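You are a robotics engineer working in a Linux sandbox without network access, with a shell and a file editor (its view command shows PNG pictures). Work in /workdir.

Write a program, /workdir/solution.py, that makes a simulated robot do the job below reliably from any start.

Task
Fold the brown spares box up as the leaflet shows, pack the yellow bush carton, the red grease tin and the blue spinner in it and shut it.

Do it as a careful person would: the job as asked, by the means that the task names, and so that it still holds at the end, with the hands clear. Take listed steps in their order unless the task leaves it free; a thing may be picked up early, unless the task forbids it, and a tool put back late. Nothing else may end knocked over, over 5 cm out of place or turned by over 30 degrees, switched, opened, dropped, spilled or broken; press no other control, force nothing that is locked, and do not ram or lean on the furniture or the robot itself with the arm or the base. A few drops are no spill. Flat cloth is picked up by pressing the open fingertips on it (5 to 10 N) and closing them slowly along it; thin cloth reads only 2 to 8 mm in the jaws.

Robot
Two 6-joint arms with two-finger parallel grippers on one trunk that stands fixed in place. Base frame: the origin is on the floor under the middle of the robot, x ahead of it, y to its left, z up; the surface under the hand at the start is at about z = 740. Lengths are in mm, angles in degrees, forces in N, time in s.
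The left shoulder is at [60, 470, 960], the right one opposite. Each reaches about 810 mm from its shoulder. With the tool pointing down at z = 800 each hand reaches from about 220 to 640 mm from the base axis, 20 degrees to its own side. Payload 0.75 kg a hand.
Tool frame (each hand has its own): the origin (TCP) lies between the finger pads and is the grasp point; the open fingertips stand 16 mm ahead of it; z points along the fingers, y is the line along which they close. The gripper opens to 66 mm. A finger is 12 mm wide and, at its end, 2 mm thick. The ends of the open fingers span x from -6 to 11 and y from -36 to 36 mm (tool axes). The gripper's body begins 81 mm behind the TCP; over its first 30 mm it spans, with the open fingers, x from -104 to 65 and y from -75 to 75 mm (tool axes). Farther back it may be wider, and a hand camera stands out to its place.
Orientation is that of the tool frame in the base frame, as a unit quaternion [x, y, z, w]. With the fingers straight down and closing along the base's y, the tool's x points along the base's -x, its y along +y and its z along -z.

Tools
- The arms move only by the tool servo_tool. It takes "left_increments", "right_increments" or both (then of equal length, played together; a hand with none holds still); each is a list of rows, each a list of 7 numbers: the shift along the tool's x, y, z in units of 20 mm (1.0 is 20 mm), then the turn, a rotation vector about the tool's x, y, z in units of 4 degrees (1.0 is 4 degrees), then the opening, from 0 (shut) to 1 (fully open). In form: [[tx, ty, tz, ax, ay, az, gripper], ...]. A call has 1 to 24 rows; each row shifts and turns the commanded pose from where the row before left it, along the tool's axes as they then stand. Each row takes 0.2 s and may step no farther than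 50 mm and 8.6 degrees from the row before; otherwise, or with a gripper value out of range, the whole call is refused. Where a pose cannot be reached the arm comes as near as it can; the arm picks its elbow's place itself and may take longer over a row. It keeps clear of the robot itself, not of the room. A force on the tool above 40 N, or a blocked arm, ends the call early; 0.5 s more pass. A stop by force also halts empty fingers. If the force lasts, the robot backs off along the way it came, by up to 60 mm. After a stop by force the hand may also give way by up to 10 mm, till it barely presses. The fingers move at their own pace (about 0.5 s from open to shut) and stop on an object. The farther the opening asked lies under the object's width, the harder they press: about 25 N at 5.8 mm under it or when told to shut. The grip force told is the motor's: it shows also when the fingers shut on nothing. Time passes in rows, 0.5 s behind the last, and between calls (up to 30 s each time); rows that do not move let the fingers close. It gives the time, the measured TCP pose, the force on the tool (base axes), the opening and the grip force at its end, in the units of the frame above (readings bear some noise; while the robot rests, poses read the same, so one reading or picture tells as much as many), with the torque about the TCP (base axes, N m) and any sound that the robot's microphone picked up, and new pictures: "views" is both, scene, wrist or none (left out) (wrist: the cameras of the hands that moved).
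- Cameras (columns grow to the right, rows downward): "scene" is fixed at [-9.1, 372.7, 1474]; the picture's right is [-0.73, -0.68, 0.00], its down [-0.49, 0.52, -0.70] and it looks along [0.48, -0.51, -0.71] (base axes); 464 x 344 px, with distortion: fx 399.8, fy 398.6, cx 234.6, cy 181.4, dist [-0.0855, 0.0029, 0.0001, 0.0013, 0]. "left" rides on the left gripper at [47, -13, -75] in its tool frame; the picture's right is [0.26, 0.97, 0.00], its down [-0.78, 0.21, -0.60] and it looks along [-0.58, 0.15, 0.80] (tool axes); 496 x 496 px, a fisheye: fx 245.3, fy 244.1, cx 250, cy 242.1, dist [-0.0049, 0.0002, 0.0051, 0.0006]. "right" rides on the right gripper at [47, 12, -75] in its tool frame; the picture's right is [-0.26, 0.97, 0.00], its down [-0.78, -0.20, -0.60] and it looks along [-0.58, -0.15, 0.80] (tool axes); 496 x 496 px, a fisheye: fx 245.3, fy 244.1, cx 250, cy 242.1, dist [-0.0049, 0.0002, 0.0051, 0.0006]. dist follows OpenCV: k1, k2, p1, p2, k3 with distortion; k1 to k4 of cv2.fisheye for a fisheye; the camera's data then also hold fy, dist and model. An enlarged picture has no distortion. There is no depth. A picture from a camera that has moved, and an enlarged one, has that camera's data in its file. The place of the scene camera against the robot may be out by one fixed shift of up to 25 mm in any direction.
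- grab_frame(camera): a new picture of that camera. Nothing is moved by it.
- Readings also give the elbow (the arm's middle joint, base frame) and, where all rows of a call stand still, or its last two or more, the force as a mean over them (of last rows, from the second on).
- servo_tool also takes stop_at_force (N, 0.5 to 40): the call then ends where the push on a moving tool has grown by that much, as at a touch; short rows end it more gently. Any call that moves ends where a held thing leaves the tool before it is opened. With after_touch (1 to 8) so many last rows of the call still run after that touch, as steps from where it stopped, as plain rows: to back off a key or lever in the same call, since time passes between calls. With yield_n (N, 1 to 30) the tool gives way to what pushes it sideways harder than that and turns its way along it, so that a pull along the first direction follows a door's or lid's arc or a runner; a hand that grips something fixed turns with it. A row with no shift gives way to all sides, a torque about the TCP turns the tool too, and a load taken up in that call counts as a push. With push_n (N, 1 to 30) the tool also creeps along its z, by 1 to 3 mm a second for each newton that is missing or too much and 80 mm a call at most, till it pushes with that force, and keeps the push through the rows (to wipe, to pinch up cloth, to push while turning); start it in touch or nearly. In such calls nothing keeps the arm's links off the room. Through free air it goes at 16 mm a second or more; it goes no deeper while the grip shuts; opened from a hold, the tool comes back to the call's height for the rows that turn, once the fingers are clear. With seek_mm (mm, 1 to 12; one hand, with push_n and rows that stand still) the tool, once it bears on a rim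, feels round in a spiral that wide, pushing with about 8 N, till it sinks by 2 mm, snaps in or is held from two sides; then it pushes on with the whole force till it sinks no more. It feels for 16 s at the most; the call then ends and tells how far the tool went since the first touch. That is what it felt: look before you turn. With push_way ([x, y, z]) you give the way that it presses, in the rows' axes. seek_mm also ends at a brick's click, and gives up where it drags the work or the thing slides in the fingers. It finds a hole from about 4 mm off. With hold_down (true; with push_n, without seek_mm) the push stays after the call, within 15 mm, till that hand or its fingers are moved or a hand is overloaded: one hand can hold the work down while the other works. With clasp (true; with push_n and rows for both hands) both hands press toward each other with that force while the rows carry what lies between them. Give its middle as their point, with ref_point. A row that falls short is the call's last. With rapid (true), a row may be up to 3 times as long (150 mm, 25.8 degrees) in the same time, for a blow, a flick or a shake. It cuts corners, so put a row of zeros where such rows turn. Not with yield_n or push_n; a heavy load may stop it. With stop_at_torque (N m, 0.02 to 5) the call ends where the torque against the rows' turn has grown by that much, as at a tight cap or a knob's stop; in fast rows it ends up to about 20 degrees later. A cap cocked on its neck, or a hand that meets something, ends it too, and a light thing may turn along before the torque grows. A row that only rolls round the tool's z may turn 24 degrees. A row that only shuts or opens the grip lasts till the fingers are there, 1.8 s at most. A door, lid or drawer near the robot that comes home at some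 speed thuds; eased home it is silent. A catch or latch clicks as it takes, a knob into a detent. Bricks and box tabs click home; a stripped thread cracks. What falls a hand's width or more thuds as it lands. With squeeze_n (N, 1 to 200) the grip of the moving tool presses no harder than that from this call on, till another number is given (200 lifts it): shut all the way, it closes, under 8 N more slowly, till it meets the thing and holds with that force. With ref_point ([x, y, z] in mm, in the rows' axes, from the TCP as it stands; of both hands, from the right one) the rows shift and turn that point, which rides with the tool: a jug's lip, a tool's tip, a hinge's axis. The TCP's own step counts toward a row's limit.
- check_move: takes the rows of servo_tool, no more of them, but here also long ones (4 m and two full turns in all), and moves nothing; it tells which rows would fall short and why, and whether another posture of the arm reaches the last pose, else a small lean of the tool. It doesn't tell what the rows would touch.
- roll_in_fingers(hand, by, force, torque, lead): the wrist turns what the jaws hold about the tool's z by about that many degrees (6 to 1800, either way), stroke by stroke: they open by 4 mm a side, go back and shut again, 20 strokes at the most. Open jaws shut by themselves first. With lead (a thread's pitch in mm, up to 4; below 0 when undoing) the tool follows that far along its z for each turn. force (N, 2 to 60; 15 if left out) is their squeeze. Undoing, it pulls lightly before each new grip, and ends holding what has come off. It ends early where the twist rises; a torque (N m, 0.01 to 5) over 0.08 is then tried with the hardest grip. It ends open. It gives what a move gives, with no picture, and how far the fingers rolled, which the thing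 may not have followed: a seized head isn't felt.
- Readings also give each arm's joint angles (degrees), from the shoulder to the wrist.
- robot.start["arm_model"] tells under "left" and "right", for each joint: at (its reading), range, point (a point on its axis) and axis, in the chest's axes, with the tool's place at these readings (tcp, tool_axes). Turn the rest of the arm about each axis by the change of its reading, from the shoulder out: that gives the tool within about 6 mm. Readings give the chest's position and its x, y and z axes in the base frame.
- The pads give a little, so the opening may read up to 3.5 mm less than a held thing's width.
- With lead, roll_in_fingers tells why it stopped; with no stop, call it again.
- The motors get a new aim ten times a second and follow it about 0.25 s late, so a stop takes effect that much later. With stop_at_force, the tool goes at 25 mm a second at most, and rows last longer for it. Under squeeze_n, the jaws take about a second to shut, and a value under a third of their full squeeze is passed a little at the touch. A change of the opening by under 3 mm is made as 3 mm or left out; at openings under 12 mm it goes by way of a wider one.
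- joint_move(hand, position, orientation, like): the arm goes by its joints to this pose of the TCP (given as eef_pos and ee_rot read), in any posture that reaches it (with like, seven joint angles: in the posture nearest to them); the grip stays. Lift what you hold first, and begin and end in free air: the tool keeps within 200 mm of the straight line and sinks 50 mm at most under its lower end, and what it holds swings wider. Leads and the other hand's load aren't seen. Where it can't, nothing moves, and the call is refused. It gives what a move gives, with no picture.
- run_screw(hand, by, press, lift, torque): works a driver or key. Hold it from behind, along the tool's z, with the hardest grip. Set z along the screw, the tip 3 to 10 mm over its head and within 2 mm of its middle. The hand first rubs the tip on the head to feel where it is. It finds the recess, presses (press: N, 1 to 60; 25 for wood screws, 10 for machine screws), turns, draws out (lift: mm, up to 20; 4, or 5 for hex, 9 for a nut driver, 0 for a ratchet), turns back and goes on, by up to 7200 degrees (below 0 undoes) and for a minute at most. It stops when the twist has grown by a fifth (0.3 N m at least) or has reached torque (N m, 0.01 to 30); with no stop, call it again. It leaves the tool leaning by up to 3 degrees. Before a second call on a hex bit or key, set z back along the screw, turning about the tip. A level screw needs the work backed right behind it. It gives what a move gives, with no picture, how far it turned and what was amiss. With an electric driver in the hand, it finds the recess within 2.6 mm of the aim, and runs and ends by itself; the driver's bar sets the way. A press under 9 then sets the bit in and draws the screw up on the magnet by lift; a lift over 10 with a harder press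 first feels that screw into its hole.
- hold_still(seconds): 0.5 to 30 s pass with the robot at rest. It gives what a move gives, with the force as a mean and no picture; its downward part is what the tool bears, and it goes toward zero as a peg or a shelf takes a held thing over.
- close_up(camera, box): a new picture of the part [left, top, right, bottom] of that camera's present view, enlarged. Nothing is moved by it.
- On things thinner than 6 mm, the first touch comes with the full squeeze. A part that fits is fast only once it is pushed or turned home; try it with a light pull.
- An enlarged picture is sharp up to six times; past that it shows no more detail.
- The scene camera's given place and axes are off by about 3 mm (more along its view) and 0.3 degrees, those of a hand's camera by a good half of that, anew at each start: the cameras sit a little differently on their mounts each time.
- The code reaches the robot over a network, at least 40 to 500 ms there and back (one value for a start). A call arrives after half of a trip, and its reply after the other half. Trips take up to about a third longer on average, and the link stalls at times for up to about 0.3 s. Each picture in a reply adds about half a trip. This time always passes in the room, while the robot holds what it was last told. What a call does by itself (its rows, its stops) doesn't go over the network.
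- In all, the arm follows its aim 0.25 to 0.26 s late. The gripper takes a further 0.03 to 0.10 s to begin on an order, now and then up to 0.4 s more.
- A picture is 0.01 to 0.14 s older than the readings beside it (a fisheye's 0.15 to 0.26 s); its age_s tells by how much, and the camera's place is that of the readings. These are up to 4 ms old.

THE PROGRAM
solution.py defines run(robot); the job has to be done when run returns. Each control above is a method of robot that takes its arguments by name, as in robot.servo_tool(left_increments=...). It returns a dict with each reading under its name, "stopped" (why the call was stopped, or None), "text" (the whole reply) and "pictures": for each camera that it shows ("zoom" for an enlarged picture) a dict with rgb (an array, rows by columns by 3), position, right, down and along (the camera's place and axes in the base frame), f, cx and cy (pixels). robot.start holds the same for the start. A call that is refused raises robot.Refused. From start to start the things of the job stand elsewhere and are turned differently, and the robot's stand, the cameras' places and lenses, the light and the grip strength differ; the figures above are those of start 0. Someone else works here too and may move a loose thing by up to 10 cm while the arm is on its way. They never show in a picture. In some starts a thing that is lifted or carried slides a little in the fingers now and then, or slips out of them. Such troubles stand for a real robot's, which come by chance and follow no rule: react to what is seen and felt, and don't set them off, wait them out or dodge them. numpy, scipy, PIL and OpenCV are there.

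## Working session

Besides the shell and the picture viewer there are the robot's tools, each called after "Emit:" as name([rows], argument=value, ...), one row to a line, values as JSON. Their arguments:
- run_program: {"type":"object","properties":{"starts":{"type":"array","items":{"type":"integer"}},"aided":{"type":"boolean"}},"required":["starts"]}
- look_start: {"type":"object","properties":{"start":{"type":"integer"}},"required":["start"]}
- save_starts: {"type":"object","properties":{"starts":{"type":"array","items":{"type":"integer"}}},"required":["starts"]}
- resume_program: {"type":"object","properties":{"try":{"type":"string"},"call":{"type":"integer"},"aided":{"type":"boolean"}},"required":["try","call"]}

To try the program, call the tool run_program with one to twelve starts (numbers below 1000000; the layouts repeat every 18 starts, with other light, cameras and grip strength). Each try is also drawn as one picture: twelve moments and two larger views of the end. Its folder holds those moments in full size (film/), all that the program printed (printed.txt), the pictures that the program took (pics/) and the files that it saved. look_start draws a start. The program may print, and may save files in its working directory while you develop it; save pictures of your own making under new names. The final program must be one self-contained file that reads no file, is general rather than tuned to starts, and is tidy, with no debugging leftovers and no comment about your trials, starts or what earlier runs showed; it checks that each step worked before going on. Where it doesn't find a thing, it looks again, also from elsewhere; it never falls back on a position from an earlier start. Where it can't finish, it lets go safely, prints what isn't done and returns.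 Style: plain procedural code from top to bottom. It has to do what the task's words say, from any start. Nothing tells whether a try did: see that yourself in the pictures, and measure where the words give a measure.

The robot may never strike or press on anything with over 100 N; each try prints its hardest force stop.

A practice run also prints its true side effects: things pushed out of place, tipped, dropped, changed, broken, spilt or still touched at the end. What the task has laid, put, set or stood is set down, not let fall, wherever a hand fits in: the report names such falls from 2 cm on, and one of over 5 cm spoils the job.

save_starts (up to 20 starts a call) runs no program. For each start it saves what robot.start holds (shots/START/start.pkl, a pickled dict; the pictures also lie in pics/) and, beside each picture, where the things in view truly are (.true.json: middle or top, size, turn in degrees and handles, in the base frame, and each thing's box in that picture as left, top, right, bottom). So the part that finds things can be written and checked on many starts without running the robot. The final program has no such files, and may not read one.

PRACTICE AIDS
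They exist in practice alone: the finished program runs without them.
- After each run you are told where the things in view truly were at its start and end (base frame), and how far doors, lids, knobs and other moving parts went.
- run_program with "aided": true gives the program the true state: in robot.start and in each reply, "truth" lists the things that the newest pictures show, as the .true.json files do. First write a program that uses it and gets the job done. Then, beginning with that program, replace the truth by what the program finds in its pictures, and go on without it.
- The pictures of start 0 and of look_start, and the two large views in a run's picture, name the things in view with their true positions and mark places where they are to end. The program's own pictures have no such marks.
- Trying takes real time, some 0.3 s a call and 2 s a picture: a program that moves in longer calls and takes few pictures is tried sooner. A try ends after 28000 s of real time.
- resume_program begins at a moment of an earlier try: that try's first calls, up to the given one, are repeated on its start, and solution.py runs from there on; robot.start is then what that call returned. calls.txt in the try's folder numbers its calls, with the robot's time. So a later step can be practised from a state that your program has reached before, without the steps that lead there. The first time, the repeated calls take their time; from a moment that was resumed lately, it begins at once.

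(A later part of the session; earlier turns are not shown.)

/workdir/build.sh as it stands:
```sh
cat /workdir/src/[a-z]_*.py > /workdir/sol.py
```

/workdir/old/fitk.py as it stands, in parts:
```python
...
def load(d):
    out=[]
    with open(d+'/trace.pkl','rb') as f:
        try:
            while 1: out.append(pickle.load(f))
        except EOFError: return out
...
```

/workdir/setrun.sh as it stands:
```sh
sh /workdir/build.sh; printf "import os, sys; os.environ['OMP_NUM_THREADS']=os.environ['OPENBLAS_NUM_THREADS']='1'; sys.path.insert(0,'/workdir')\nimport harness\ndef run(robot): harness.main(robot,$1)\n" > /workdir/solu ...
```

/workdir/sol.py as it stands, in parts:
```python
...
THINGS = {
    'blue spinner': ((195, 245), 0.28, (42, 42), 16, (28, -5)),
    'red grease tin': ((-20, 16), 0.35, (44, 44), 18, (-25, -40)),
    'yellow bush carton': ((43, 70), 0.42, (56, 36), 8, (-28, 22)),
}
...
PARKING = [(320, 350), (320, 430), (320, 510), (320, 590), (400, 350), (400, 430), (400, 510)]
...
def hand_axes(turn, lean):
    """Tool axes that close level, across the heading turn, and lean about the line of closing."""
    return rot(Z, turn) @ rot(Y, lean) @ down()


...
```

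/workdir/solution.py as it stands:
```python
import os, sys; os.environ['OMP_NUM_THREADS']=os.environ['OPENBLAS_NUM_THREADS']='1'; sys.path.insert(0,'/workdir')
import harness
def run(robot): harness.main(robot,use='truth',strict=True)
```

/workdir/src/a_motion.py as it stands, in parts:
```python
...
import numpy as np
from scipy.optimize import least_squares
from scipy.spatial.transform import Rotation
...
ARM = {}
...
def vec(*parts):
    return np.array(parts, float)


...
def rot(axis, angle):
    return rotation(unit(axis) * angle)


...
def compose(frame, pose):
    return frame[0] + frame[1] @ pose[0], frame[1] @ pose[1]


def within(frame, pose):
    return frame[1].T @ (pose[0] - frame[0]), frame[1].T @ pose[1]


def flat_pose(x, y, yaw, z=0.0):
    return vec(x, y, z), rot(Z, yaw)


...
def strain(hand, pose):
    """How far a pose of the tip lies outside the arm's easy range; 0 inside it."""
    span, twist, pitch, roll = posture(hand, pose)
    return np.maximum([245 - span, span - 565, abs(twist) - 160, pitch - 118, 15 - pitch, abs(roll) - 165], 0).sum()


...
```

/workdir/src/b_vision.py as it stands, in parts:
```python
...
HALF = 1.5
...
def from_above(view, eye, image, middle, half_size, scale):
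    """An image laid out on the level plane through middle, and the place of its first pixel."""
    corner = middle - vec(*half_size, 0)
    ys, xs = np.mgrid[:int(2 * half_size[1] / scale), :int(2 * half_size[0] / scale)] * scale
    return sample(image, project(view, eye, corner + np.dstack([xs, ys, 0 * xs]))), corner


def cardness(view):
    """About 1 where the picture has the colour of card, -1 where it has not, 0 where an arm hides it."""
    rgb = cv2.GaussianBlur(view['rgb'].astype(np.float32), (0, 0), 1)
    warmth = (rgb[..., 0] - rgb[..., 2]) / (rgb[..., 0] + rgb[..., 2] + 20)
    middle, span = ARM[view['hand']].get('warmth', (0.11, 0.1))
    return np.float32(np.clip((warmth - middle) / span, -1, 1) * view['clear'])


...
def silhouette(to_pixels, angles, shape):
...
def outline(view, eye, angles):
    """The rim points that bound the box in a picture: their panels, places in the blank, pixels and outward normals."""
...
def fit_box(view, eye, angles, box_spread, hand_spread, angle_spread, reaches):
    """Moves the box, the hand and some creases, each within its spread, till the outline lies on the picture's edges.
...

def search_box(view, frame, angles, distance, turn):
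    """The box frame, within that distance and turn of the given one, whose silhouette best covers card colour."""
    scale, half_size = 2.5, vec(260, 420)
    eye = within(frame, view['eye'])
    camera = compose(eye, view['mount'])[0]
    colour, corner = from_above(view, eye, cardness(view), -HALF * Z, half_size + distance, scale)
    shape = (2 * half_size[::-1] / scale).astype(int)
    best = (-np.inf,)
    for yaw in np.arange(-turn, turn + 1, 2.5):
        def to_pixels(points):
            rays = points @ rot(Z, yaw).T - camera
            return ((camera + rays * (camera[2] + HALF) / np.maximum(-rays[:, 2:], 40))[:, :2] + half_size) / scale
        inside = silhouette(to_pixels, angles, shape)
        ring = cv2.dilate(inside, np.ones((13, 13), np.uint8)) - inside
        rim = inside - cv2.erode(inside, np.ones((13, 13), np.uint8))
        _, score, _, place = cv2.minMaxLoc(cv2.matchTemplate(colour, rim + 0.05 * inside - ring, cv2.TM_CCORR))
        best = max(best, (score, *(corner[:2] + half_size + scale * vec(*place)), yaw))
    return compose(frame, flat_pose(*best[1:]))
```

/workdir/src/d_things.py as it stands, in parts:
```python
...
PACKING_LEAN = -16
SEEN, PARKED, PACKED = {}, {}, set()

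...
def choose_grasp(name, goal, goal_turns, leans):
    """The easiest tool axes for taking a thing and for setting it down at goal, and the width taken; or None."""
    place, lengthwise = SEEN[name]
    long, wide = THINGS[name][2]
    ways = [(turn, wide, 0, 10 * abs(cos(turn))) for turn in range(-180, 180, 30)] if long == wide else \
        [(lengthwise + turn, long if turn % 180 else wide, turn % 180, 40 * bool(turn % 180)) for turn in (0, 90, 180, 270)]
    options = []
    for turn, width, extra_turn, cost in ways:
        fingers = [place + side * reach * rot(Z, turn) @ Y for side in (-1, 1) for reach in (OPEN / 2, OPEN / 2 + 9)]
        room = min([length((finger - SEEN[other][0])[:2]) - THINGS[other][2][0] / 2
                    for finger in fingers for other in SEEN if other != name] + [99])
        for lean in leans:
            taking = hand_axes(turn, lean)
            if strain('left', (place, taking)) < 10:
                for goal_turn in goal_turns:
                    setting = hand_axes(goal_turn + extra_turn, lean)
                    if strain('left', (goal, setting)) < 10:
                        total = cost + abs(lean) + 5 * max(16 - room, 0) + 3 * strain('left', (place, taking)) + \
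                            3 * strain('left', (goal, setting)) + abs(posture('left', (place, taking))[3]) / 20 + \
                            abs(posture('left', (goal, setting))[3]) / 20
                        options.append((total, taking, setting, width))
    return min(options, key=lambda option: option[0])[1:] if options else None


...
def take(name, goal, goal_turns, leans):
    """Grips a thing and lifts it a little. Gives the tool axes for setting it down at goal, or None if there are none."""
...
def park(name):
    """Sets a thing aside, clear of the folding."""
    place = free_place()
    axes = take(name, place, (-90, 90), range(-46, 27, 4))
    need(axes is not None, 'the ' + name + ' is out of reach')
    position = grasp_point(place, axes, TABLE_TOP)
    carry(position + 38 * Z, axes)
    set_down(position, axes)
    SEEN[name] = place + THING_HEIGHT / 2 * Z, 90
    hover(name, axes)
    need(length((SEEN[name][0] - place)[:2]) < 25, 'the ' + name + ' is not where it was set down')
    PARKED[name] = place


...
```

View /workdir/v.png

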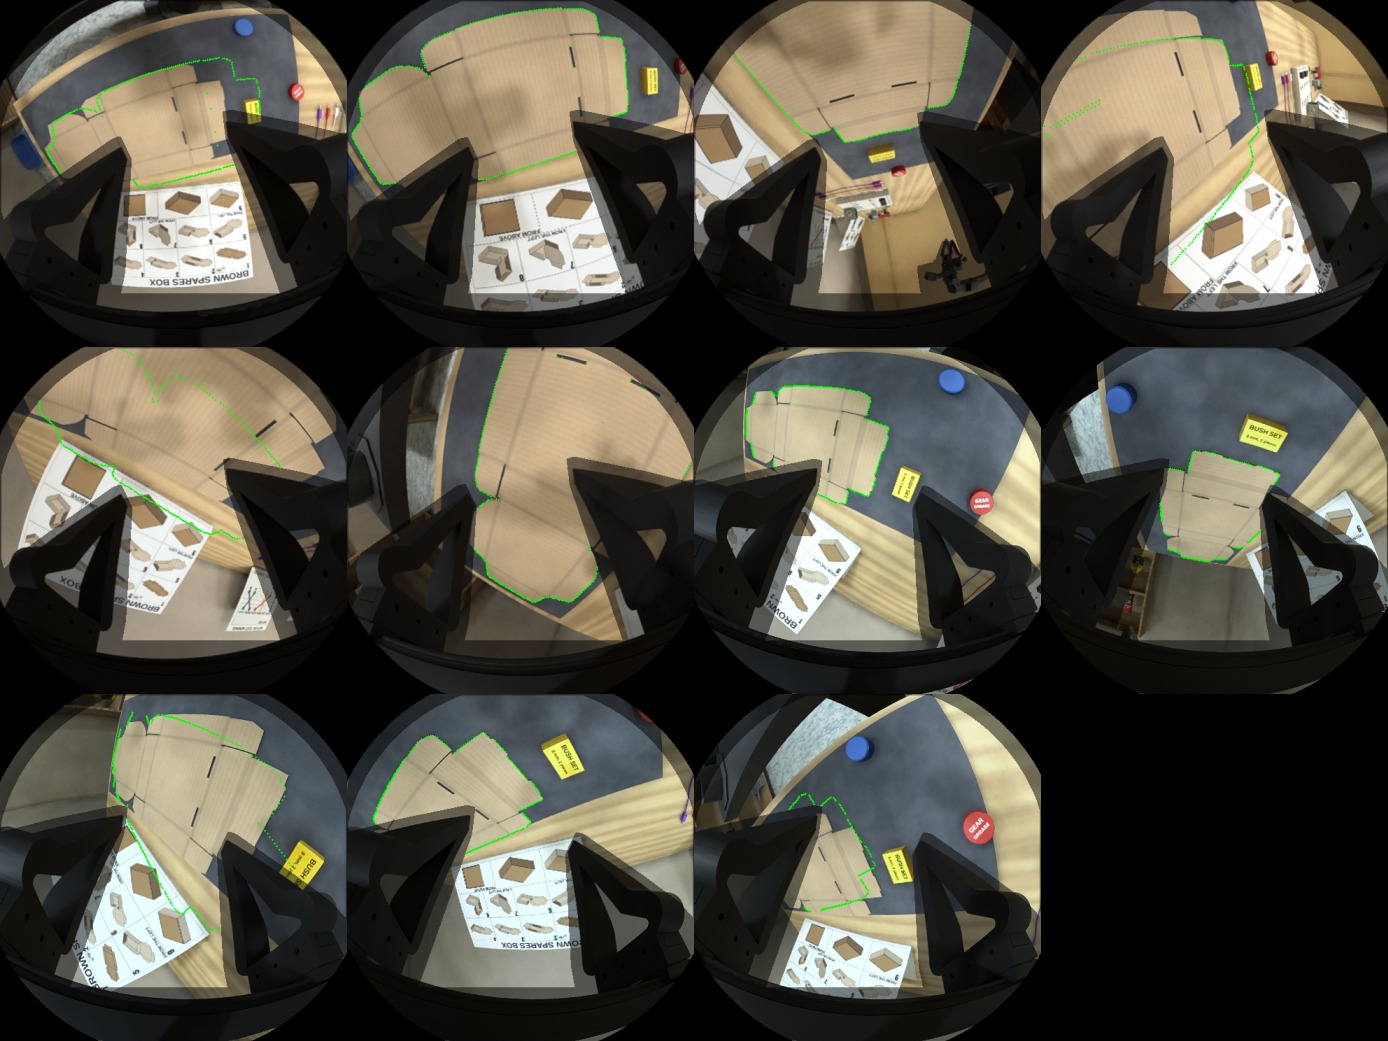

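```bash
cd /workdir; python3 - <<'E'
import re
s=open('src/b_vision.py').read()
i=s.index('def search_box')
s=s[:i]+'''def search_box(view, frame, angles, distance, turn):
    """Box frames, within that distance and turn of the given one, at which card lies inside the silhouette and board round it."""
    scale, half_size = 2.5, vec(260, 420)
    eye = within(frame, view['eye'])
    camera = compose(eye, view['mount'])[0]
    colour = cardness(view)
    brightness = cv2.GaussianBlur(view['rgb'].astype(np.float32).mean(2), (0, 0), 1)
    dark = np.clip(4 - 4 * brightness / np.median(brightness[colour > 0.5].tolist() + [150]), 0, 1)
    (card, corner), (other, _), (board, _) = (
        from_above(view, eye, np.float32(np.maximum(image, 0)), -HALF * Z, half_size + distance, scale)
        for image in (colour, -colour, -colour * dark))
    shape = (2 * half_size[::-1] / scale).astype(int)
    yaws, scores = np.arange(-turn, turn + 1, 2.5), []
    for yaw in yaws:
        def to_pixels(points):
            rays = points @ rot(Z, yaw).T - camera
            return ((camera + rays * (camera[2] + HALF) / np.maximum(-rays[:, 2:], 40))[:, :2] + half_size) / scale
        inside = silhouette(to_pixels, angles, shape)
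        ring = cv2.dilate(inside, np.ones((13, 13), np.uint8)) - inside
        core = cv2.erode(inside, np.ones((13, 13), np.uint8))
        scores.append(sum(cv2.matchTemplate(image, weights, cv2.TM_CCORR) for image, weights in
                          ((card, 0.5 * (inside - core - ring)), (other, -inside), (board, ring))))
    scores = np.array(scores)
    peaks = np.argwhere(scores == maximum_filter(scores, (5, 15, 15)))
    peaks = peaks[np.argsort(-scores[tuple(peaks.T)])[:3]]
    return [compose(frame, flat_pose(*(corner[:2] + half_size + scale * vec(column, row)), yaws[yaw])) for yaw, row, column in peaks]


'''
open('src/b_vision.py','w').write(s)
s=open('src/a_motion.py').read()
s=s.replace("from scipy.optimize","from scipy.ndimage import maximum_filter\nfrom scipy.optimize")
open('src/a_motion.py','w').write(s)
E
cat > tv2.py <<'E'
import sys,glob,pickle,time; from sol import *; import sol
from PIL import Image
np.set_printoptions(precision=1,suppress=True,linewidth=220)
ims=[]
for r in sorted(glob.glob(f'runs/{sys.argv[1]}')):
  print('\n',r)
  for f in sorted(glob.glob(f'{r}/view_*.pkl')):
    d=pickle.load(open(f,'rb')); v=d['view']; v['clear']=v['clear'].astype(np.float32); ARM[v['hand']]=d['arm']; A=d['angles']
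    if 'find_blank' not in d['where'] and 'calibrate' not in d['where']: continue
    t=time.time(); C=search_box(v,d['frame'],A,*((250,40) if 'find_blank' in d['where'] else (70,15)))+[d['frame']]
    R=[fit_box(v,within(F,v['eye']),A,(.01,.01),(30,6),{},(24,18,12,8,6,4,3,2,2)) for F in C]
    _,eye,_,n,m=max(R,key=lambda r:r[4]-.5*r[3]); print(f[-8:-4],*[f'{r[4]}/{r[3]}' for r in R],'BAD' if m<.6*n else '',round(time.time()-t,1),end=' ; ')
    if m<.6*n:
        im=v['rgb'].copy(); im[v['clear']==0]//=2
        for p in outline(v,eye,A)[2]: cv2.circle(im,(int(p[0]+.5),int(p[1]+.5)),1,(0,255,0),-1)
        ims.append(cv2.resize(im,None,fx=.7,fy=.7,interpolation=cv2.INTER_AREA))
if ims:
    ims+=[ims[0]*0]*(-len(ims)%4)
    Image.fromarray(np.vstack([np.hstack(ims[i:i+4]) for i in range(0,len(ims),4)])).save('v.png')
E
sh build.sh; python3 tv2.py '086_*'
```

```text
 runs/086_start0
0004 290/300 25/281 42/281 290/300  0.9 ; 0007 279/282 5/251 37/185 279/282  0.4 ; 0010 142/160 9/128 142/160  0.3 ; 0013 169/191 38/128 11/146 169/191  0.4 ; 0016 160/183 40/184 43/181 159/182  0.4 ; 0019 180/185 181/186  0.3 ; 0023 266/291 267/292 46/311 266/291  0.4 ; 0026 207/225 207/225 46/197 207/225  0.4 ; 0029 262/283 262/283 45/331 262/283  0.4 ; 0032 189/219 189/219  0.3 ; 0035 129/146 131/148 83/171 131/148  0.3 ; 
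 runs/086_start1
0004 304/305 22/288 137/305 302/303  0.8 ; 0007 288/288 31/231 28/265 288/288  0.4 ; 0010 152/152 15/134 152/152  0.3 ; 0013 146/146 19/178 65/203 146/146  0.4 ; 0016 150/150 21/163 12/159 149/149  0.4 ; 0019 165/167 165/167  0.3 ; 0023 301/302 301/302  0.6 ; 0026 205/207 205/207  0.3 ; 0029 270/271 24/184 32/234 269/270  0.3 ; 0032 199/207 144/214 36/202 199/207  0.4 ; 0035 173/173 15/124 86/192 173/173  0.4 ; 
 runs/086_start2
0004 215/272 39/245 104/285 56/323  0.8 ; 0007 247/284 69/270 68/289 248/285  0.4 ; 0010 106/148 24/149 21/146 106/149  0.4 ; 0013 104/141 104/141 13/157 105/142  0.4 ; 0016 78/142 55/149 58/141 78/142 BAD 0.4 ; 0019 187/187 74/220 25/148 187/187  0.4 ; 0023 219/236 220/237  0.3 ; 0026 152/176 152/176  0.3 ; 0029 204/268 71/275 204/268  0.4 ; 0032 146/198 29/200 33/173 146/198  0.4 ; 0035 87/140 23/145 63/160 86/139  0.4 ; 
 runs/086_start3
0004 292/293 37/256 32/321 100/313  0.9 ; 0007 288/288 288/288  0.3 ; 0010 154/154 25/144 154/154  0.3 ; 0013 146/146 73/138 146/146  0.3 ; 0016 146/147 18/169 24/153 145/146  0.4 ; 0019 174/174 174/174  0.3 ; 0023 335/336 28/289 334/335  0.3 ; 0026 242/242 79/200 111/228 242/242  0.4 ; 0029 254/255 46/250 254/254  0.3 ; 0032 175/181 55/262 176/181  0.3 ; 0035 233/235 38/183 82/226 233/235  0.4 ; 
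 runs/086_start6
0004 325/325 40/91 42/108 94/314  0.8 ; 0007 288/292 39/263 25/249 287/292  0.4 ; 0010 146/146 30/134 25/131 146/146  0.3 ; 0013 118/118 118/118 31/151 118/118  0.3 ; 0016 139/141 141/142 18/108 140/141  0.3 ; 0019 180/184 42/173 180/184  0.3 ; 0023 334/335 51/324 18/268 334/335  0.4 ; 0026 253/253 48/238 31/213 253/253  0.4 ; 0029 261/261 25/291 36/239 259/260  0.4 ; 0032 158/168 43/199 50/196 161/167  0.4 ; 0035 211/211 30/207 211/211  0.3 ; 
 runs/086_start7
0004 322/323 25/283 30/314 322/323  0.8 ; 0007 289/290 25/263 289/290  0.3 ; 0010 148/149 25/141 17/117 148/149  0.3 ; 0013 132/132 132/132  0.3 ; 0016 141/142 141/143 7/119 143/144  0.4 ; 0019 195/195 7/125 191/191  0.3 ; 0023 325/326 13/311 325/326  0.4 ; 0026 243/243 243/243 51/205 243/243  0.4 ; 0029 260/260 260/260 260/260 260/260  0.4 ; 0032 147/152 38/208 27/215 148/152  0.3 ; 0035 204/204 203/203 99/162 204/204  0.3 ; 
```

```bash
cd /workdir; python3 - <<'E'
s=open('src/b_vision.py').read()
s=s.replace('''    """Box frames, within that distance and turn of the given one, at which card lies inside the silhouette and board round it."""''','''    """The box frame, within that distance and turn of the given one, with card inside its silhouette and board round it."""''')
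s=s.replace('''    yaws, scores = np.arange(-turn, turn + 1, 2.5), []
    for yaw in yaws:''','''    best = (-np.inf,)
    for yaw in np.arange(-turn, turn + 1, 2.5):''')
i=s.index('        scores.append(sum(')
s=s[:i]+'''        _, score, _, place = cv2.minMaxLoc(sum(cv2.matchTemplate(image, weights, cv2.TM_CCORR) for image, weights in
                                               ((card, 0.5 * (inside - core - ring)), (other, -inside), (board, ring))))
        best = max(best, (score, *(corner[:2] + half_size + scale * vec(*place)), yaw))
    return compose(frame, flat_pose(*best[1:]))


'''
open('src/b_vision.py','w').write(s)
s=open('src/a_motion.py').read()
s=s.replace("from scipy.ndimage import maximum_filter\n","")
open('src/a_motion.py','w').write(s)
E
sh build.sh; python3 - <<'E'
import json; from sol import *
np.set_printoptions(precision=0,suppress=True,linewidth=200)
for k in range(18):
    T={}
    for c in('scene','left','right'): T.update({t['name']:t for t in json.load(open(f'/workdir/shots/{k}/pics/000_{c}.true.json'))['things']})
    b=T['brown spares box']; print(k,'box',np.array(b['centre'][:2]),round(b['yaw']%360-180),end=' | ')
    for n in THINGS:
        t=T[n]; p=np.array(t['centre']); ok=[l for l in range(-46,27,4) if any(strain('left',(p,hand_axes(tu,l)))<10 for tu in ([t['yaw']+a for a in(0,90,180,270)] if 'carton' in n else range(-180,180,30)))]
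        print(n[:3],p,round(t['yaw']) if 'carton' in n else '','t',t['tilt'],(min(ok),max(ok)) if ok else None,end=' | ')
    print()
for pl in PARKING:
    print(pl,{tu:[l for l in range(-46,27,4) if strain('left',(vec(*pl,750),hand_axes(tu,l)))<10][::20]+[l for l in range(-46,27,4) if strain('left',(vec(*pl,750),hand_axes(tu,l)))<10][-1:] for tu in(-90,0,90,180)})
E
```

```text
0 box [ 482. -146.] -10 | blu [314. 159. 758.]  t 0 (-46, 26) | red [481. 205. 755.]  t 15 (-46, 26) | yel [297.  60. 758.] -88 t 0 (-46, 26) | 
1 box [ 444. -206.] 0 | blu [320.  90. 758.]  t 0 (-46, 26) | red [434. 106. 758.]  t 0 (-46, 26) | yel [610.  48. 758.] -142 t 0 (-46, -38) | 
2 box [ 493. -263.] 0 | blu [300.   7. 758.]  t 0 (-46, 26) | red [467. 133. 758.]  t 0 (-46, 26) | yel [503.  -4. 758.] 1 t 0 (-46, -34) | 
3 box [456. -78.] 0 | blu [352. 223. 758.]  t 0 (-46, 26) | red [542. 183. 758.]  t 0 (-46, 26) | yel [607. 166. 758.] 176 t 0 (-46, 26) | 
4 box [457. -78.] -1 | blu [319. 104. 758.]  t 0 (-46, 26) | red [438. 184. 758.]  t 0 (-46, 26) | yel [623. 227. 758.] 3 t 0 (-46, 26) | 
5 box [ 398. -147.] -1 | blu [372. 201. 757.]  t 23 (-46, 26) | red [523.  62. 758.]  t 0 (-46, 26) | yel [379.  84. 758.] 4 t 0 (-46, 26) | 
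6 box [418. -44.] -1 | blu [423. 275. 758.]  t 0 (-46, 26) | red [419. 208. 758.]  t 0 (-46, 26) | yel [287. 175. 758.] 8 t 0 (-46, 26) | 
7 box [ 412. -138.] -1 | blu [527.  52. 758.]  t 0 (-46, 26) | red [396. 172. 758.]  t 0 (-46, 26) | yel [554. 187. 758.] 159 t 0 (-46, 26) | 
8 box [ 432. -125.] 3 | blu [336. 170. 758.]  t 0 (-46, 26) | red [352. 255. 755.]  t 15 (-46, 26) | yel [617. 204. 758.] -54 t 0 (-46, 26) | 
9 box [445. -80.] 1 | blu [298. 150. 758.]  t 0 (-46, 26) | red [492. 177. 758.]  t 0 (-46, 26) | yel [550. 176. 758.] -97 t 0 (-46, 26) | 
10 box [ 352. -103.] 0 | blu [492. 247. 756.]  t 19 (-46, 26) | red [347. 226. 758.]  t 0 (-46, 26) | yel [511. 118. 758.] 90 t 0 (-46, 26) | 
11 box [ 402. -103.] 0 | blu [360. 171. 758.]  t 0 (-46, 26) | red [329. 254. 755.]  t 14 (-46, 26) | yel [435. 186. 758.] -17 t 0 (-46, 26) | 
12 box [ 365. -147.] -1 | blu [311. 127. 758.]  t 0 (-46, 26) | red [408. 173. 758.]  t 0 (-46, 26) | yel [513. 110. 758.] 100 t 0 (-46, 26) | 
13 box [417. -46.] -1 | blu [351. 270. 758.]  t 0 (-46, 26) | red [307. 148. 758.]  t 0 (-46, 26) | yel [491. 203. 758.] 45 t 0 (-46, 26) | 
14 box [404. -55.] 1 | blu [545. 166. 758.]  t 0 (-46, 26) | red [482. 282. 758.]  t 0 (-46, 26) | yel [549. 270. 758.] 12 t 0 (-46, 26) | 
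15 box [ 470. -138.] 0 | blu [383.  93. 758.]  t 0 (-46, 26) | red [562. 153. 758.]  t 0 (-46, 26) | yel [329. 201. 758.] 33 t 0 (-46, 26) | 
16 box [401. -91.] 1 | blu [407. 146. 758.]  t 0 (-46, 26) | red [350. 255. 757.]  t 23 (-46, 26) | yel [538. 190. 758.] 15 t 0 (-46, 26) | 
17 box [ 395. -148.] 1 | blu [282.  26. 758.]  t 0 (-46, 26) | red [509.  39. 758.]  t 0 (-46, 26) | yel [385. 131. 758.] 24 t 0 (-46, 26) | 
(320, 350) {-90: [-46, 26], 0: [-14, 26], 90: [-46, 26], 180: [-46, 10]}
(320, 430) {-90: [-46, 26], 0: [-6, 26], 90: [-46, 26], 180: [-14, 6]}
(320, 510) {-90: [-46, 26], 0: [-6, 26], 90: [-46, 26], 180: [-14, 6]}
(320, 590) {-90: [-46, 26], 0: [-14, 26], 90: [-46, 26], 180: [-46, 10]}
(400, 350) {-90: [-46, 26], 0: [-38, 26], 90: [-46, 26], 180: [-46, 26]}
(400, 430) {-90: [-46, 26], 0: [-26, 26], 90: [-46, 26], 180: [-10, 26]}
(400, 510) {-90: [-46, 26], 0: [-26, 26], 90: [-46, 26], 180: [-10, 26]}
```

```bash
cd /workdir; python3 - <<'E'
s=open('src/d_things.py').read()
s=s.replace("for goal_turn in goal_turns:","for rank, goal_turn in enumerate(goal_turns):")
s=s.replace("total = cost + abs(lean)","total = cost + 50 * (rank // 2) + abs(lean)")
s=s.replace("take(name, place, (-90, 90), range","take(name, place, (-90, 90, 0), range")
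s=s.replace("SEEN, PARKED, PACKED = {}, {}, set()","SEEN, PARKED = {}, {}")
open('src/d_things.py','w').write(s)
E
sh setrun.sh "use='truth',strict=True"; python3 fake.py 1 2; grep -E '^(##|==|   )' /tmp/f/000_start0/log.txt | cut -c1-160 | grep -v '## spot' | tail -22
```

```text
== step 0 finding the blank call 0 t 0.0 cpu 0
## cal [0.3 0.2 0.2 0.5 0.4 0.3 0.2 0.4 0.1 0.8] [-0.2  0.3 -0.4 -0.1  0.1  0.  -0.   0.   0.3 -0.1 -0.  -0.3 -0.   0.   0. ] [-0.1 -0.4  0.6  0.  -0.2  0.   0.
## cal [0.3 0.2 0.2 0.5 0.4 0.3 0.2 0.4 0.1 0.8] [-0.2  0.3 -0.4 -0.1  0.1  0.  -0.   0.   0.3 -0.1 -0.  -0.3 -0.   0.   0. ] [-0.1 -0.4  0.6  0.  -0.2  0.   0.
== step 1 clearing the board call 44 t 64 cpu 4
== step 2 bringing the blank within reach call 116 t 174 cpu 7
## look 119 r True [ 442.3 -207.5] -0.2 err [0. 0. 0.] 
## look 132 r True [441.3 -68. ] 1.7 err [0. 0. 0.] 
   !! right square_blank>push_blank>travel Lmax=580
## look 142 r True [388.2 -52.8] 1.1 err [0. 0. 0.] 
## look 152 r True [387.4  -3.4] -0.1 err [0. 0. 0.] 
## cal [0.2 0.2 0.3 0.7 0.3 0.3 0.2 0.2 0.2 0.9 0.2 0.4 0.3 0.3 0.7 0.2 0.5 0.2 0.4 0.1 0.2 0.1 0.1 0.  0.2] [-0.1  0.1 -0.1 -0.   0.   0.  -0.   0.1  0.3 -0.  
## cal [0.2 0.2 0.3 0.7 0.3 0.3 0.2 0.2 0.2 0.9 0.2 0.4 0.3 0.3 0.7 0.2 0.5 0.2 0.4 0.1 0.2 0.1 0.1 0.  0.2] [-0.1  0.1 -0.1 -0.   0.   0.  -0.   0.1  0.3 -0.  
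## cal [0.2 0.2 0.3 0.7 0.3 0.3 0.2 0.2 0.2 0.9 0.2 0.4 0.3 0.3 0.7 0.2 0.5 0.2 0.4 0.1 0.2 0.1 0.1 0.  0.2] [-0.1  0.1 -0.1 -0.   0.   0.  -0.   0.1  0.3 -0.  
== step 3 folding the sides call 216 t 332 cpu 13
## EXC SystemError('last') ['run:1509']
== end 216 332 cpu 13 
```

Emit:
run_program(starts=[11,1,2,5], aided=true)

```text
start 11: the program ran to its end; ended at 135 s after 67 calls; force stops 0; side effects: none; picture: runs/087_start11/film.png
truly, at the start (base frame, mm): brown spares box middle [402.0, -103.0, 749.0], turned -180.0 degrees; yellow bush carton middle [435.0, 186.0, 758.0], turned -17.0 degrees; brown spares box inside top [402.0, -105.0, 751.0], turned -180.0 degrees; red grease tin middle [329.0, 254.0, 755.0], turned -84.0 degrees; blue spinner middle [360.0, 171.0, 758.0], turned -111.0 degrees; brown spares box right side middle [295.0, -103.0, 749.0], turned to -0.0 degrees (shut 90.0, open 0.0); black work board middle [402.0, -150.0, 744.0], turned -90.0 degrees; brown spares box right front ear middle [295.0, 9.0, 749.0], turned to -0.0 degrees (shut 90.0, open 0.0); brown spares box front wall middle [402.0, 9.0, 749.0], turned to -0.0 degrees (shut 90.0, open 0.0); brown spares box right back ear middle [295.0, -215.0, 749.0], turned to 0.0 degrees (shut 90.0, open 0.0); brown spares box back wall middle [402.0, -216.0, 749.0], turned to -0.0 degrees (shut 90.0, open 0.0); brown spares box wall top middle [402.0, 38.0, 749.0], turned to 0.0 degrees (shut 90.0, open 0.0); brown spares box left side middle [509.0, -103.0, 749.0], turned to -0.0 degrees (shut 90.0, open 0.0); brown spares box inner wall middle [402.0, 66.0, 749.0], turned to 0.0 degrees (shut 90.0, open 0.0); brown spares box left front ear middle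 [509.0, 9.0, 749.0], turned to -0.0 degrees (shut 90.0, open 0.0); purple plug middle [493.0, 341.0, 746.0], turned 90.0 degrees
truly, at the end (base frame, mm): brown spares box middle [402.0, -103.0, 749.0], turned -180.0 degrees; yellow bush carton middle [435.0, 186.0, 758.0], turned -17.0 degrees; brown spares box inside top [402.0, -105.0, 751.0], turned -180.0 degrees; red grease tin middle [390.0, 323.0, 750.0], turned -70.0 degrees; blue spinner middle [360.0, 171.0, 758.0], turned -111.0 degrees; purple plug middle [493.0, 341.0, 746.0], turned 90.0 degrees; brown spares box inner wall middle [402.0, 66.0, 749.0], turned to -0.0 degrees (shut 90.0, open 0.0); red plug middle [493.0, 383.0, 746.0], turned 90.0 degrees; brown spares box wall top middle [402.0, 38.0, 749.0], turned to -0.0 degrees (shut 90.0, open 0.0); brown spares box right front ear middle [295.0, 9.0, 749.0], turned to 0.0 degrees (shut 90.0, open 0.0); white plug middle [493.0, 425.0, 746.0], turned 90.0 degrees; brown spares box front wall middle [402.0, 9.0, 749.0], turned to 0.0 degrees (shut 90.0, open 0.0); purple lead middle [612.0, 340.0, 743.0]; brown spares box left front ear middle [509.0, 9.0, 749.0], turned to 0.0 degrees (shut 90.0, open 0.0); red lead middle [612.0, 383.0, 743.0]; brown spares box right lid wing middle [305.0, -326.0, 749.0], turned to 0.0 degrees (shut 90.0, open 0.0)
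truly, parts that move: brown spares box right side turns from 90 (shut) to 0 (open) degrees: -0 at the start, -0 to -0 on the way, 0 at the end; brown spares box right front ear turns from 90 (shut) to 0 (open) degrees: -0 at the start, -0 to -0 on the way, 0 at the end; brown spares box front wall turns from 90 (shut) to 0 (open) degrees: -0 at the start, -0 to -0 on the way, 0 at the end; brown spares box right back ear turns from 90 (shut) to 0 (open) degrees: 0 at the start, 0 to 0 on the way, 0 at the end; brown spares box back wall turns from 90 (shut) to 0 (open) degrees: -0 at the start, -0 to -0 on the way, 0 at the end; brown spares box wall top turns from 90 (shut) to 0 (open) degrees: 0 at the start, 0 to 0 on the way, -0 at the end; brown spares box left side turns from 90 (shut) to 0 (open) degrees: -0 at the start, -0 to -0 on the way, 0 at the end; brown spares box inner wall turns from 90 (shut) to 0 (open) degrees: 0 at the start, 0 to 0 on the way, -0 at the end
While clearing the board: the red grease tin is not in the fingers.

start 1: the program ran to its end; ended at 165 s after 94 calls; force stops 0; side effects: none; picture: runs/087_start1/film.png
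truly, at the start (base frame, mm): brown spares box middle [444.0, -206.0, 749.0], turned 180.0 degrees; yellow bush carton middle [610.0, 48.0, 758.0], turned -142.0 degrees; brown spares box inside top [444.0, -208.0, 751.0], turned 180.0 degrees; red grease tin middle [434.0, 106.0, 758.0], turned -144.0 degrees; blue spinner middle [320.0, 90.0, 758.0], turned -81.0 degrees; brown spares box right front ear middle [338.0, -93.0, 749.0], turned to -0.0 degrees (shut 90.0, open 0.0); brown spares box right side middle [337.0, -206.0, 749.0], turned to -0.0 degrees (shut 90.0, open 0.0); brown spares box front wall middle [445.0, -94.0, 749.0], turned to -0.0 degrees (shut 90.0, open 0.0); brown spares box inner wall middle [445.0, -37.0, 749.0], turned to 0.0 degrees (shut 90.0, open 0.0); brown spares box wall top middle [445.0, -65.0, 749.0], turned to -0.0 degrees (shut 90.0, open 0.0); brown spares box right back ear middle [337.0, -317.0, 749.0], turned to 0.0 degrees (shut 90.0, open 0.0); black work board middle [444.0, -253.0, 744.0], turned -90.0 degrees; brown spares box back wall middle [444.0, -318.0, 749.0], turned to -0.0 degrees (shut 90.0, open 0.0); brown spares box left front ear middle [552.0, -94.0, 749.0], turned to -0.0 degrees (shut 90.0, open 0.0); purple plug middle [543.0, 241.0, 746.0], turned 90.0 degrees; brown spares box left side middle [552.0, -207.0, 749.0], turned to -0.0 degrees (shut 90.0, open 0.0)
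truly, at the end (base frame, mm): brown spares box middle [444.0, -206.0, 749.0], turned 180.0 degrees; yellow bush carton middle [610.0, 48.0, 758.0], turned -142.0 degrees; brown spares box inside top [444.0, -208.0, 751.0], turned 180.0 degrees; blue spinner middle [320.0, 90.0, 758.0], turned -81.0 degrees; brown spares box inner wall middle [445.0, -37.0, 749.0], turned to -0.0 degrees (shut 90.0, open 0.0); brown spares box right front ear middle [338.0, -93.0, 749.0], turned to 0.0 degrees (shut 90.0, open 0.0); brown spares box wall top middle [445.0, -65.0, 749.0], turned to -0.0 degrees (shut 90.0, open 0.0); brown spares box front wall middle [445.0, -94.0, 749.0], turned to 0.0 degrees (shut 90.0, open 0.0); purple plug middle [543.0, 241.0, 746.0], turned 90.0 degrees; brown spares box right side middle [337.0, -206.0, 749.0], turned to 0.0 degrees (shut 90.0, open 0.0); brown spares box left front ear middle [552.0, -94.0, 749.0], turned to 0.0 degrees (shut 90.0, open 0.0); red plug middle [543.0, 283.0, 746.0], turned 90.0 degrees; brown spares box right lid wing middle [346.0, -428.0, 749.0], turned to 0.0 degrees (shut 90.0, open 0.0); white plug middle [543.0, 325.0, 746.0], turned 90.0 degrees; brown spares box right back ear middle [337.0, -317.0, 749.0], turned to 0.0 degrees (shut 90.0, open 0.0); brown spares box lid middle [443.0, -425.0, 749.0], turned to -0.0 degrees (shut 90.0, open 0.0)
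truly, parts that move: brown spares box right front ear turns from 90 (shut) to 0 (open) degrees: -0 at the start, -0 to -0 on the way, 0 at the end; brown spares box right side turns from 90 (shut) to 0 (open) degrees: -0 at the start, -0 to -0 on the way, 0 at the end; brown spares box front wall turns from 90 (shut) to 0 (open) degrees: -0 at the start, -0 to -0 on the way, 0 at the end; brown spares box inner wall turns from 90 (shut) to 0 (open) degrees: 0 at the start, 0 to 0 on the way, -0 at the end; brown spares box wall top turns from 90 (shut) to 0 (open) degrees: -0 at the start, -0 to -0 on the way, -0 at the end; brown spares box right back ear turns from 90 (shut) to 0 (open) degrees: 0 at the start, 0 to 0 on the way, 0 at the end; brown spares box back wall turns from 90 (shut) to 0 (open) degrees: -0 at the start, -0 to -0 on the way, 0 at the end; brown spares box left front ear turns from 90 (shut) to 0 (open) degrees: -0 at the start, -0 to -0 on the way, 0 at the end
While clearing the board: the fingers came down on top of the blue spinner.

start 2: the program ran to its end; ended at 110 s after 62 calls; force stops 0; side effects: none; picture: runs/087_start2/film.png
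truly, at the start (base frame, mm): brown spares box middle [493.0, -263.0, 749.0], turned -180.0 degrees; yellow bush carton middle [503.0, -4.0, 758.0], turned 1.0 degrees; brown spares box inside top [493.0, -265.0, 751.0], turned -180.0 degrees; red grease tin middle [467.0, 133.0, 758.0], turned 124.0 degrees; blue spinner middle [300.0, 7.0, 758.0], turned 158.0 degrees; brown spares box right front ear middle [385.0, -152.0, 749.0], turned to -0.0 degrees (shut 90.0, open 0.0); brown spares box right side middle [386.0, -264.0, 749.0], turned to -0.0 degrees (shut 90.0, open 0.0); black work board middle [449.0, -239.0, 744.0], turned -88.0 degrees; brown spares box front wall middle [492.0, -151.0, 749.0], turned to -0.0 degrees (shut 90.0, open 0.0); brown spares box wall top middle [492.0, -122.0, 749.0], turned to -0.0 degrees (shut 90.0, open 0.0); brown spares box inner wall middle [492.0, -94.0, 749.0], turned to -0.0 degrees (shut 90.0, open 0.0); brown spares box right back ear middle [387.0, -376.0, 749.0], turned to 0.0 degrees (shut 90.0, open 0.0); brown spares box back wall middle [494.0, -376.0, 749.0], turned to -0.0 degrees (shut 90.0, open 0.0); brown spares box left front ear middle [599.0, -150.0, 749.0], turned to -0.0 degrees (shut 90.0, open 0.0); brown spares box left side middle [600.0, -263.0, 749.0], turned to -0.0 degrees (shut 90.0, open 0.0); purple plug middle [543.0, 241.0, 746.0], turned 90.0 degrees
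truly, at the end (base frame, mm): brown spares box middle [493.0, -263.0, 749.0], turned -180.0 degrees; yellow bush carton middle [503.0, -4.0, 758.0], turned 1.0 degrees; brown spares box inside top [493.0, -265.0, 751.0], turned -180.0 degrees; red grease tin middle [467.0, 133.0, 758.0], turned 124.0 degrees; blue spinner middle [300.0, 7.0, 758.0], turned 158.0 degrees; purple plug middle [543.0, 241.0, 746.0], turned 90.0 degrees; red plug middle [543.0, 283.0, 746.0], turned 90.0 degrees; brown spares box inner wall middle [492.0, -94.0, 749.0], turned to -0.0 degrees (shut 90.0, open 0.0); purple lead middle [662.0, 240.0, 743.0]; brown spares box wall top middle [492.0, -122.0, 749.0], turned to -0.0 degrees (shut 90.0, open 0.0); red lead middle [662.0, 283.0, 743.0]; brown spares box front wall middle [492.0, -151.0, 749.0], turned to 0.0 degrees (shut 90.0, open 0.0); white lead middle [662.0, 325.0, 743.0]; brown spares box right front ear middle [385.0, -152.0, 749.0], turned to 0.0 degrees (shut 90.0, open 0.0); brown spares box left front ear middle [599.0, -150.0, 749.0], turned to 0.0 degrees (shut 90.0, open 0.0); brown spares box right back ear middle [387.0, -376.0, 749.0], turned to 0.0 degrees (shut 90.0, open 0.0)
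truly, parts that move: brown spares box right front ear turns from 90 (shut) to 0 (open) degrees: -0 at the start, -0 to -0 on the way, 0 at the end; brown spares box right side turns from 90 (shut) to 0 (open) degrees: -0 at the start, -0 to -0 on the way, 0 at the end; brown spares box front wall turns from 90 (shut) to 0 (open) degrees: -0 at the start, -0 to -0 on the way, 0 at the end; brown spares box wall top turns from 90 (shut) to 0 (open) degrees: -0 at the start, -0 to -0 on the way, -0 at the end; brown spares box inner wall turns from 90 (shut) to 0 (open) degrees: -0 at the start, -0 to -0 on the way, -0 at the end; brown spares box right back ear turns from 90 (shut) to 0 (open) degrees: 0 at the start, 0 to 0 on the way, 0 at the end; brown spares box back wall turns from 90 (shut) to 0 (open) degrees: -0 at the start, -0 to -0 on the way, 0 at the end; brown spares box left front ear turns from 90 (shut) to 0 (open) degrees: -0 at the start, -0 to -0 on the way, 0 at the end
While clearing the board: the fingers came down on top of the red grease tin.

start 5: the program ran to its end; ended at 104 s after 68 calls; force stops 0; side effects: none; picture: runs/087_start5/film.png
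truly, at the start (base frame, mm): brown spares box middle [398.0, -147.0, 749.0], turned 179.0 degrees; yellow bush carton middle [379.0, 84.0, 758.0], turned 4.0 degrees; brown spares box inside top [398.0, -149.0, 751.0], turned 179.0 degrees; red grease tin middle [523.0, 62.0, 758.0], turned -131.0 degrees; blue spinner middle [372.0, 201.0, 757.0], turned 38.0 degrees; brown spares box inner wall middle [401.0, 22.0, 749.0], turned to 0.0 degrees (shut 90.0, open 0.0); brown spares box wall top middle [401.0, -6.0, 749.0], turned to 0.0 degrees (shut 90.0, open 0.0); brown spares box right front ear middle [293.0, -33.0, 749.0], turned to -0.0 degrees (shut 90.0, open 0.0); brown spares box front wall middle [400.0, -35.0, 749.0], turned to -0.0 degrees (shut 90.0, open 0.0); brown spares box right side middle [291.0, -145.0, 749.0], turned to -0.0 degrees (shut 90.0, open 0.0); black work board middle [397.0, -194.0, 744.0], turned -91.0 degrees; brown spares box right back ear middle [288.0, -257.0, 749.0], turned to 0.0 degrees (shut 90.0, open 0.0); brown spares box back wall middle [395.0, -260.0, 749.0], turned to -0.0 degrees (shut 90.0, open 0.0); brown spares box left front ear middle [507.0, -37.0, 749.0], turned to -0.0 degrees (shut 90.0, open 0.0); brown spares box left side middle [505.0, -150.0, 749.0], turned to -0.0 degrees (shut 90.0, open 0.0); purple plug middle [493.0, 291.0, 746.0], turned 90.0 degrees
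truly, at the end (base frame, mm): brown spares box middle [398.0, -147.0, 749.0], turned 179.0 degrees; yellow bush carton middle [379.0, 84.0, 758.0], turned 4.0 degrees; brown spares box inside top [398.0, -149.0, 751.0], turned 179.0 degrees; red grease tin middle [523.0, 62.0, 758.0], turned -131.0 degrees; blue spinner middle [372.0, 201.0, 757.0], turned 38.0 degrees; purple plug middle [493.0, 291.0, 746.0], turned 90.0 degrees; brown spares box inner wall middle [401.0, 22.0, 749.0], turned to 0.0 degrees (shut 90.0, open 0.0); red plug middle [493.0, 333.0, 746.0], turned 90.0 degrees; brown spares box wall top middle [401.0, -6.0, 749.0], turned to 0.0 degrees (shut 90.0, open 0.0); white plug middle [493.0, 375.0, 746.0], turned 90.0 degrees; brown spares box front wall middle [400.0, -35.0, 749.0], turned to -0.0 degrees (shut 90.0, open 0.0); brown spares box right front ear middle [293.0, -33.0, 749.0], turned to -0.0 degrees (shut 90.0, open 0.0); purple lead middle [612.0, 290.0, 743.0]; brown spares box left front ear middle [507.0, -37.0, 749.0], turned to -0.0 degrees (shut 90.0, open 0.0); red lead middle [612.0, 333.0, 743.0]; white lead middle [612.0, 375.0, 743.0]
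truly, parts that move: brown spares box inner wall turns from 90 (shut) to 0 (open) degrees: 0 at the start, 0 to 0 on the way, 0 at the end; brown spares box wall top turns from 90 (shut) to 0 (open) degrees: 0 at the start, 0 to 0 on the way, 0 at the end; brown spares box right front ear turns from 90 (shut) to 0 (open) degrees: -0 at the start, -0 to -0 on the way, -0 at the end; brown spares box front wall turns from 90 (shut) to 0 (open) degrees: -0 at the start, -0 to -0 on the way, -0 at the end; brown spares box right side turns from 90 (shut) to 0 (open) degrees: -0 at the start, -0 to -0 on the way, -0 at the end; brown spares box right back ear turns from 90 (shut) to 0 (open) degrees: 0 at the start, 0 to 0 on the way, 0 at the end; brown spares box back wall turns from 90 (shut) to 0 (open) degrees: -0 at the start, -0 to -0 on the way, -0 at the end; brown spares box left front ear turns from 90 (shut) to 0 (open) degrees: -0 at the start, -0 to -0 on the way, -0 at the end
While clearing the board: the fingers came down on top of the blue spinner.
```

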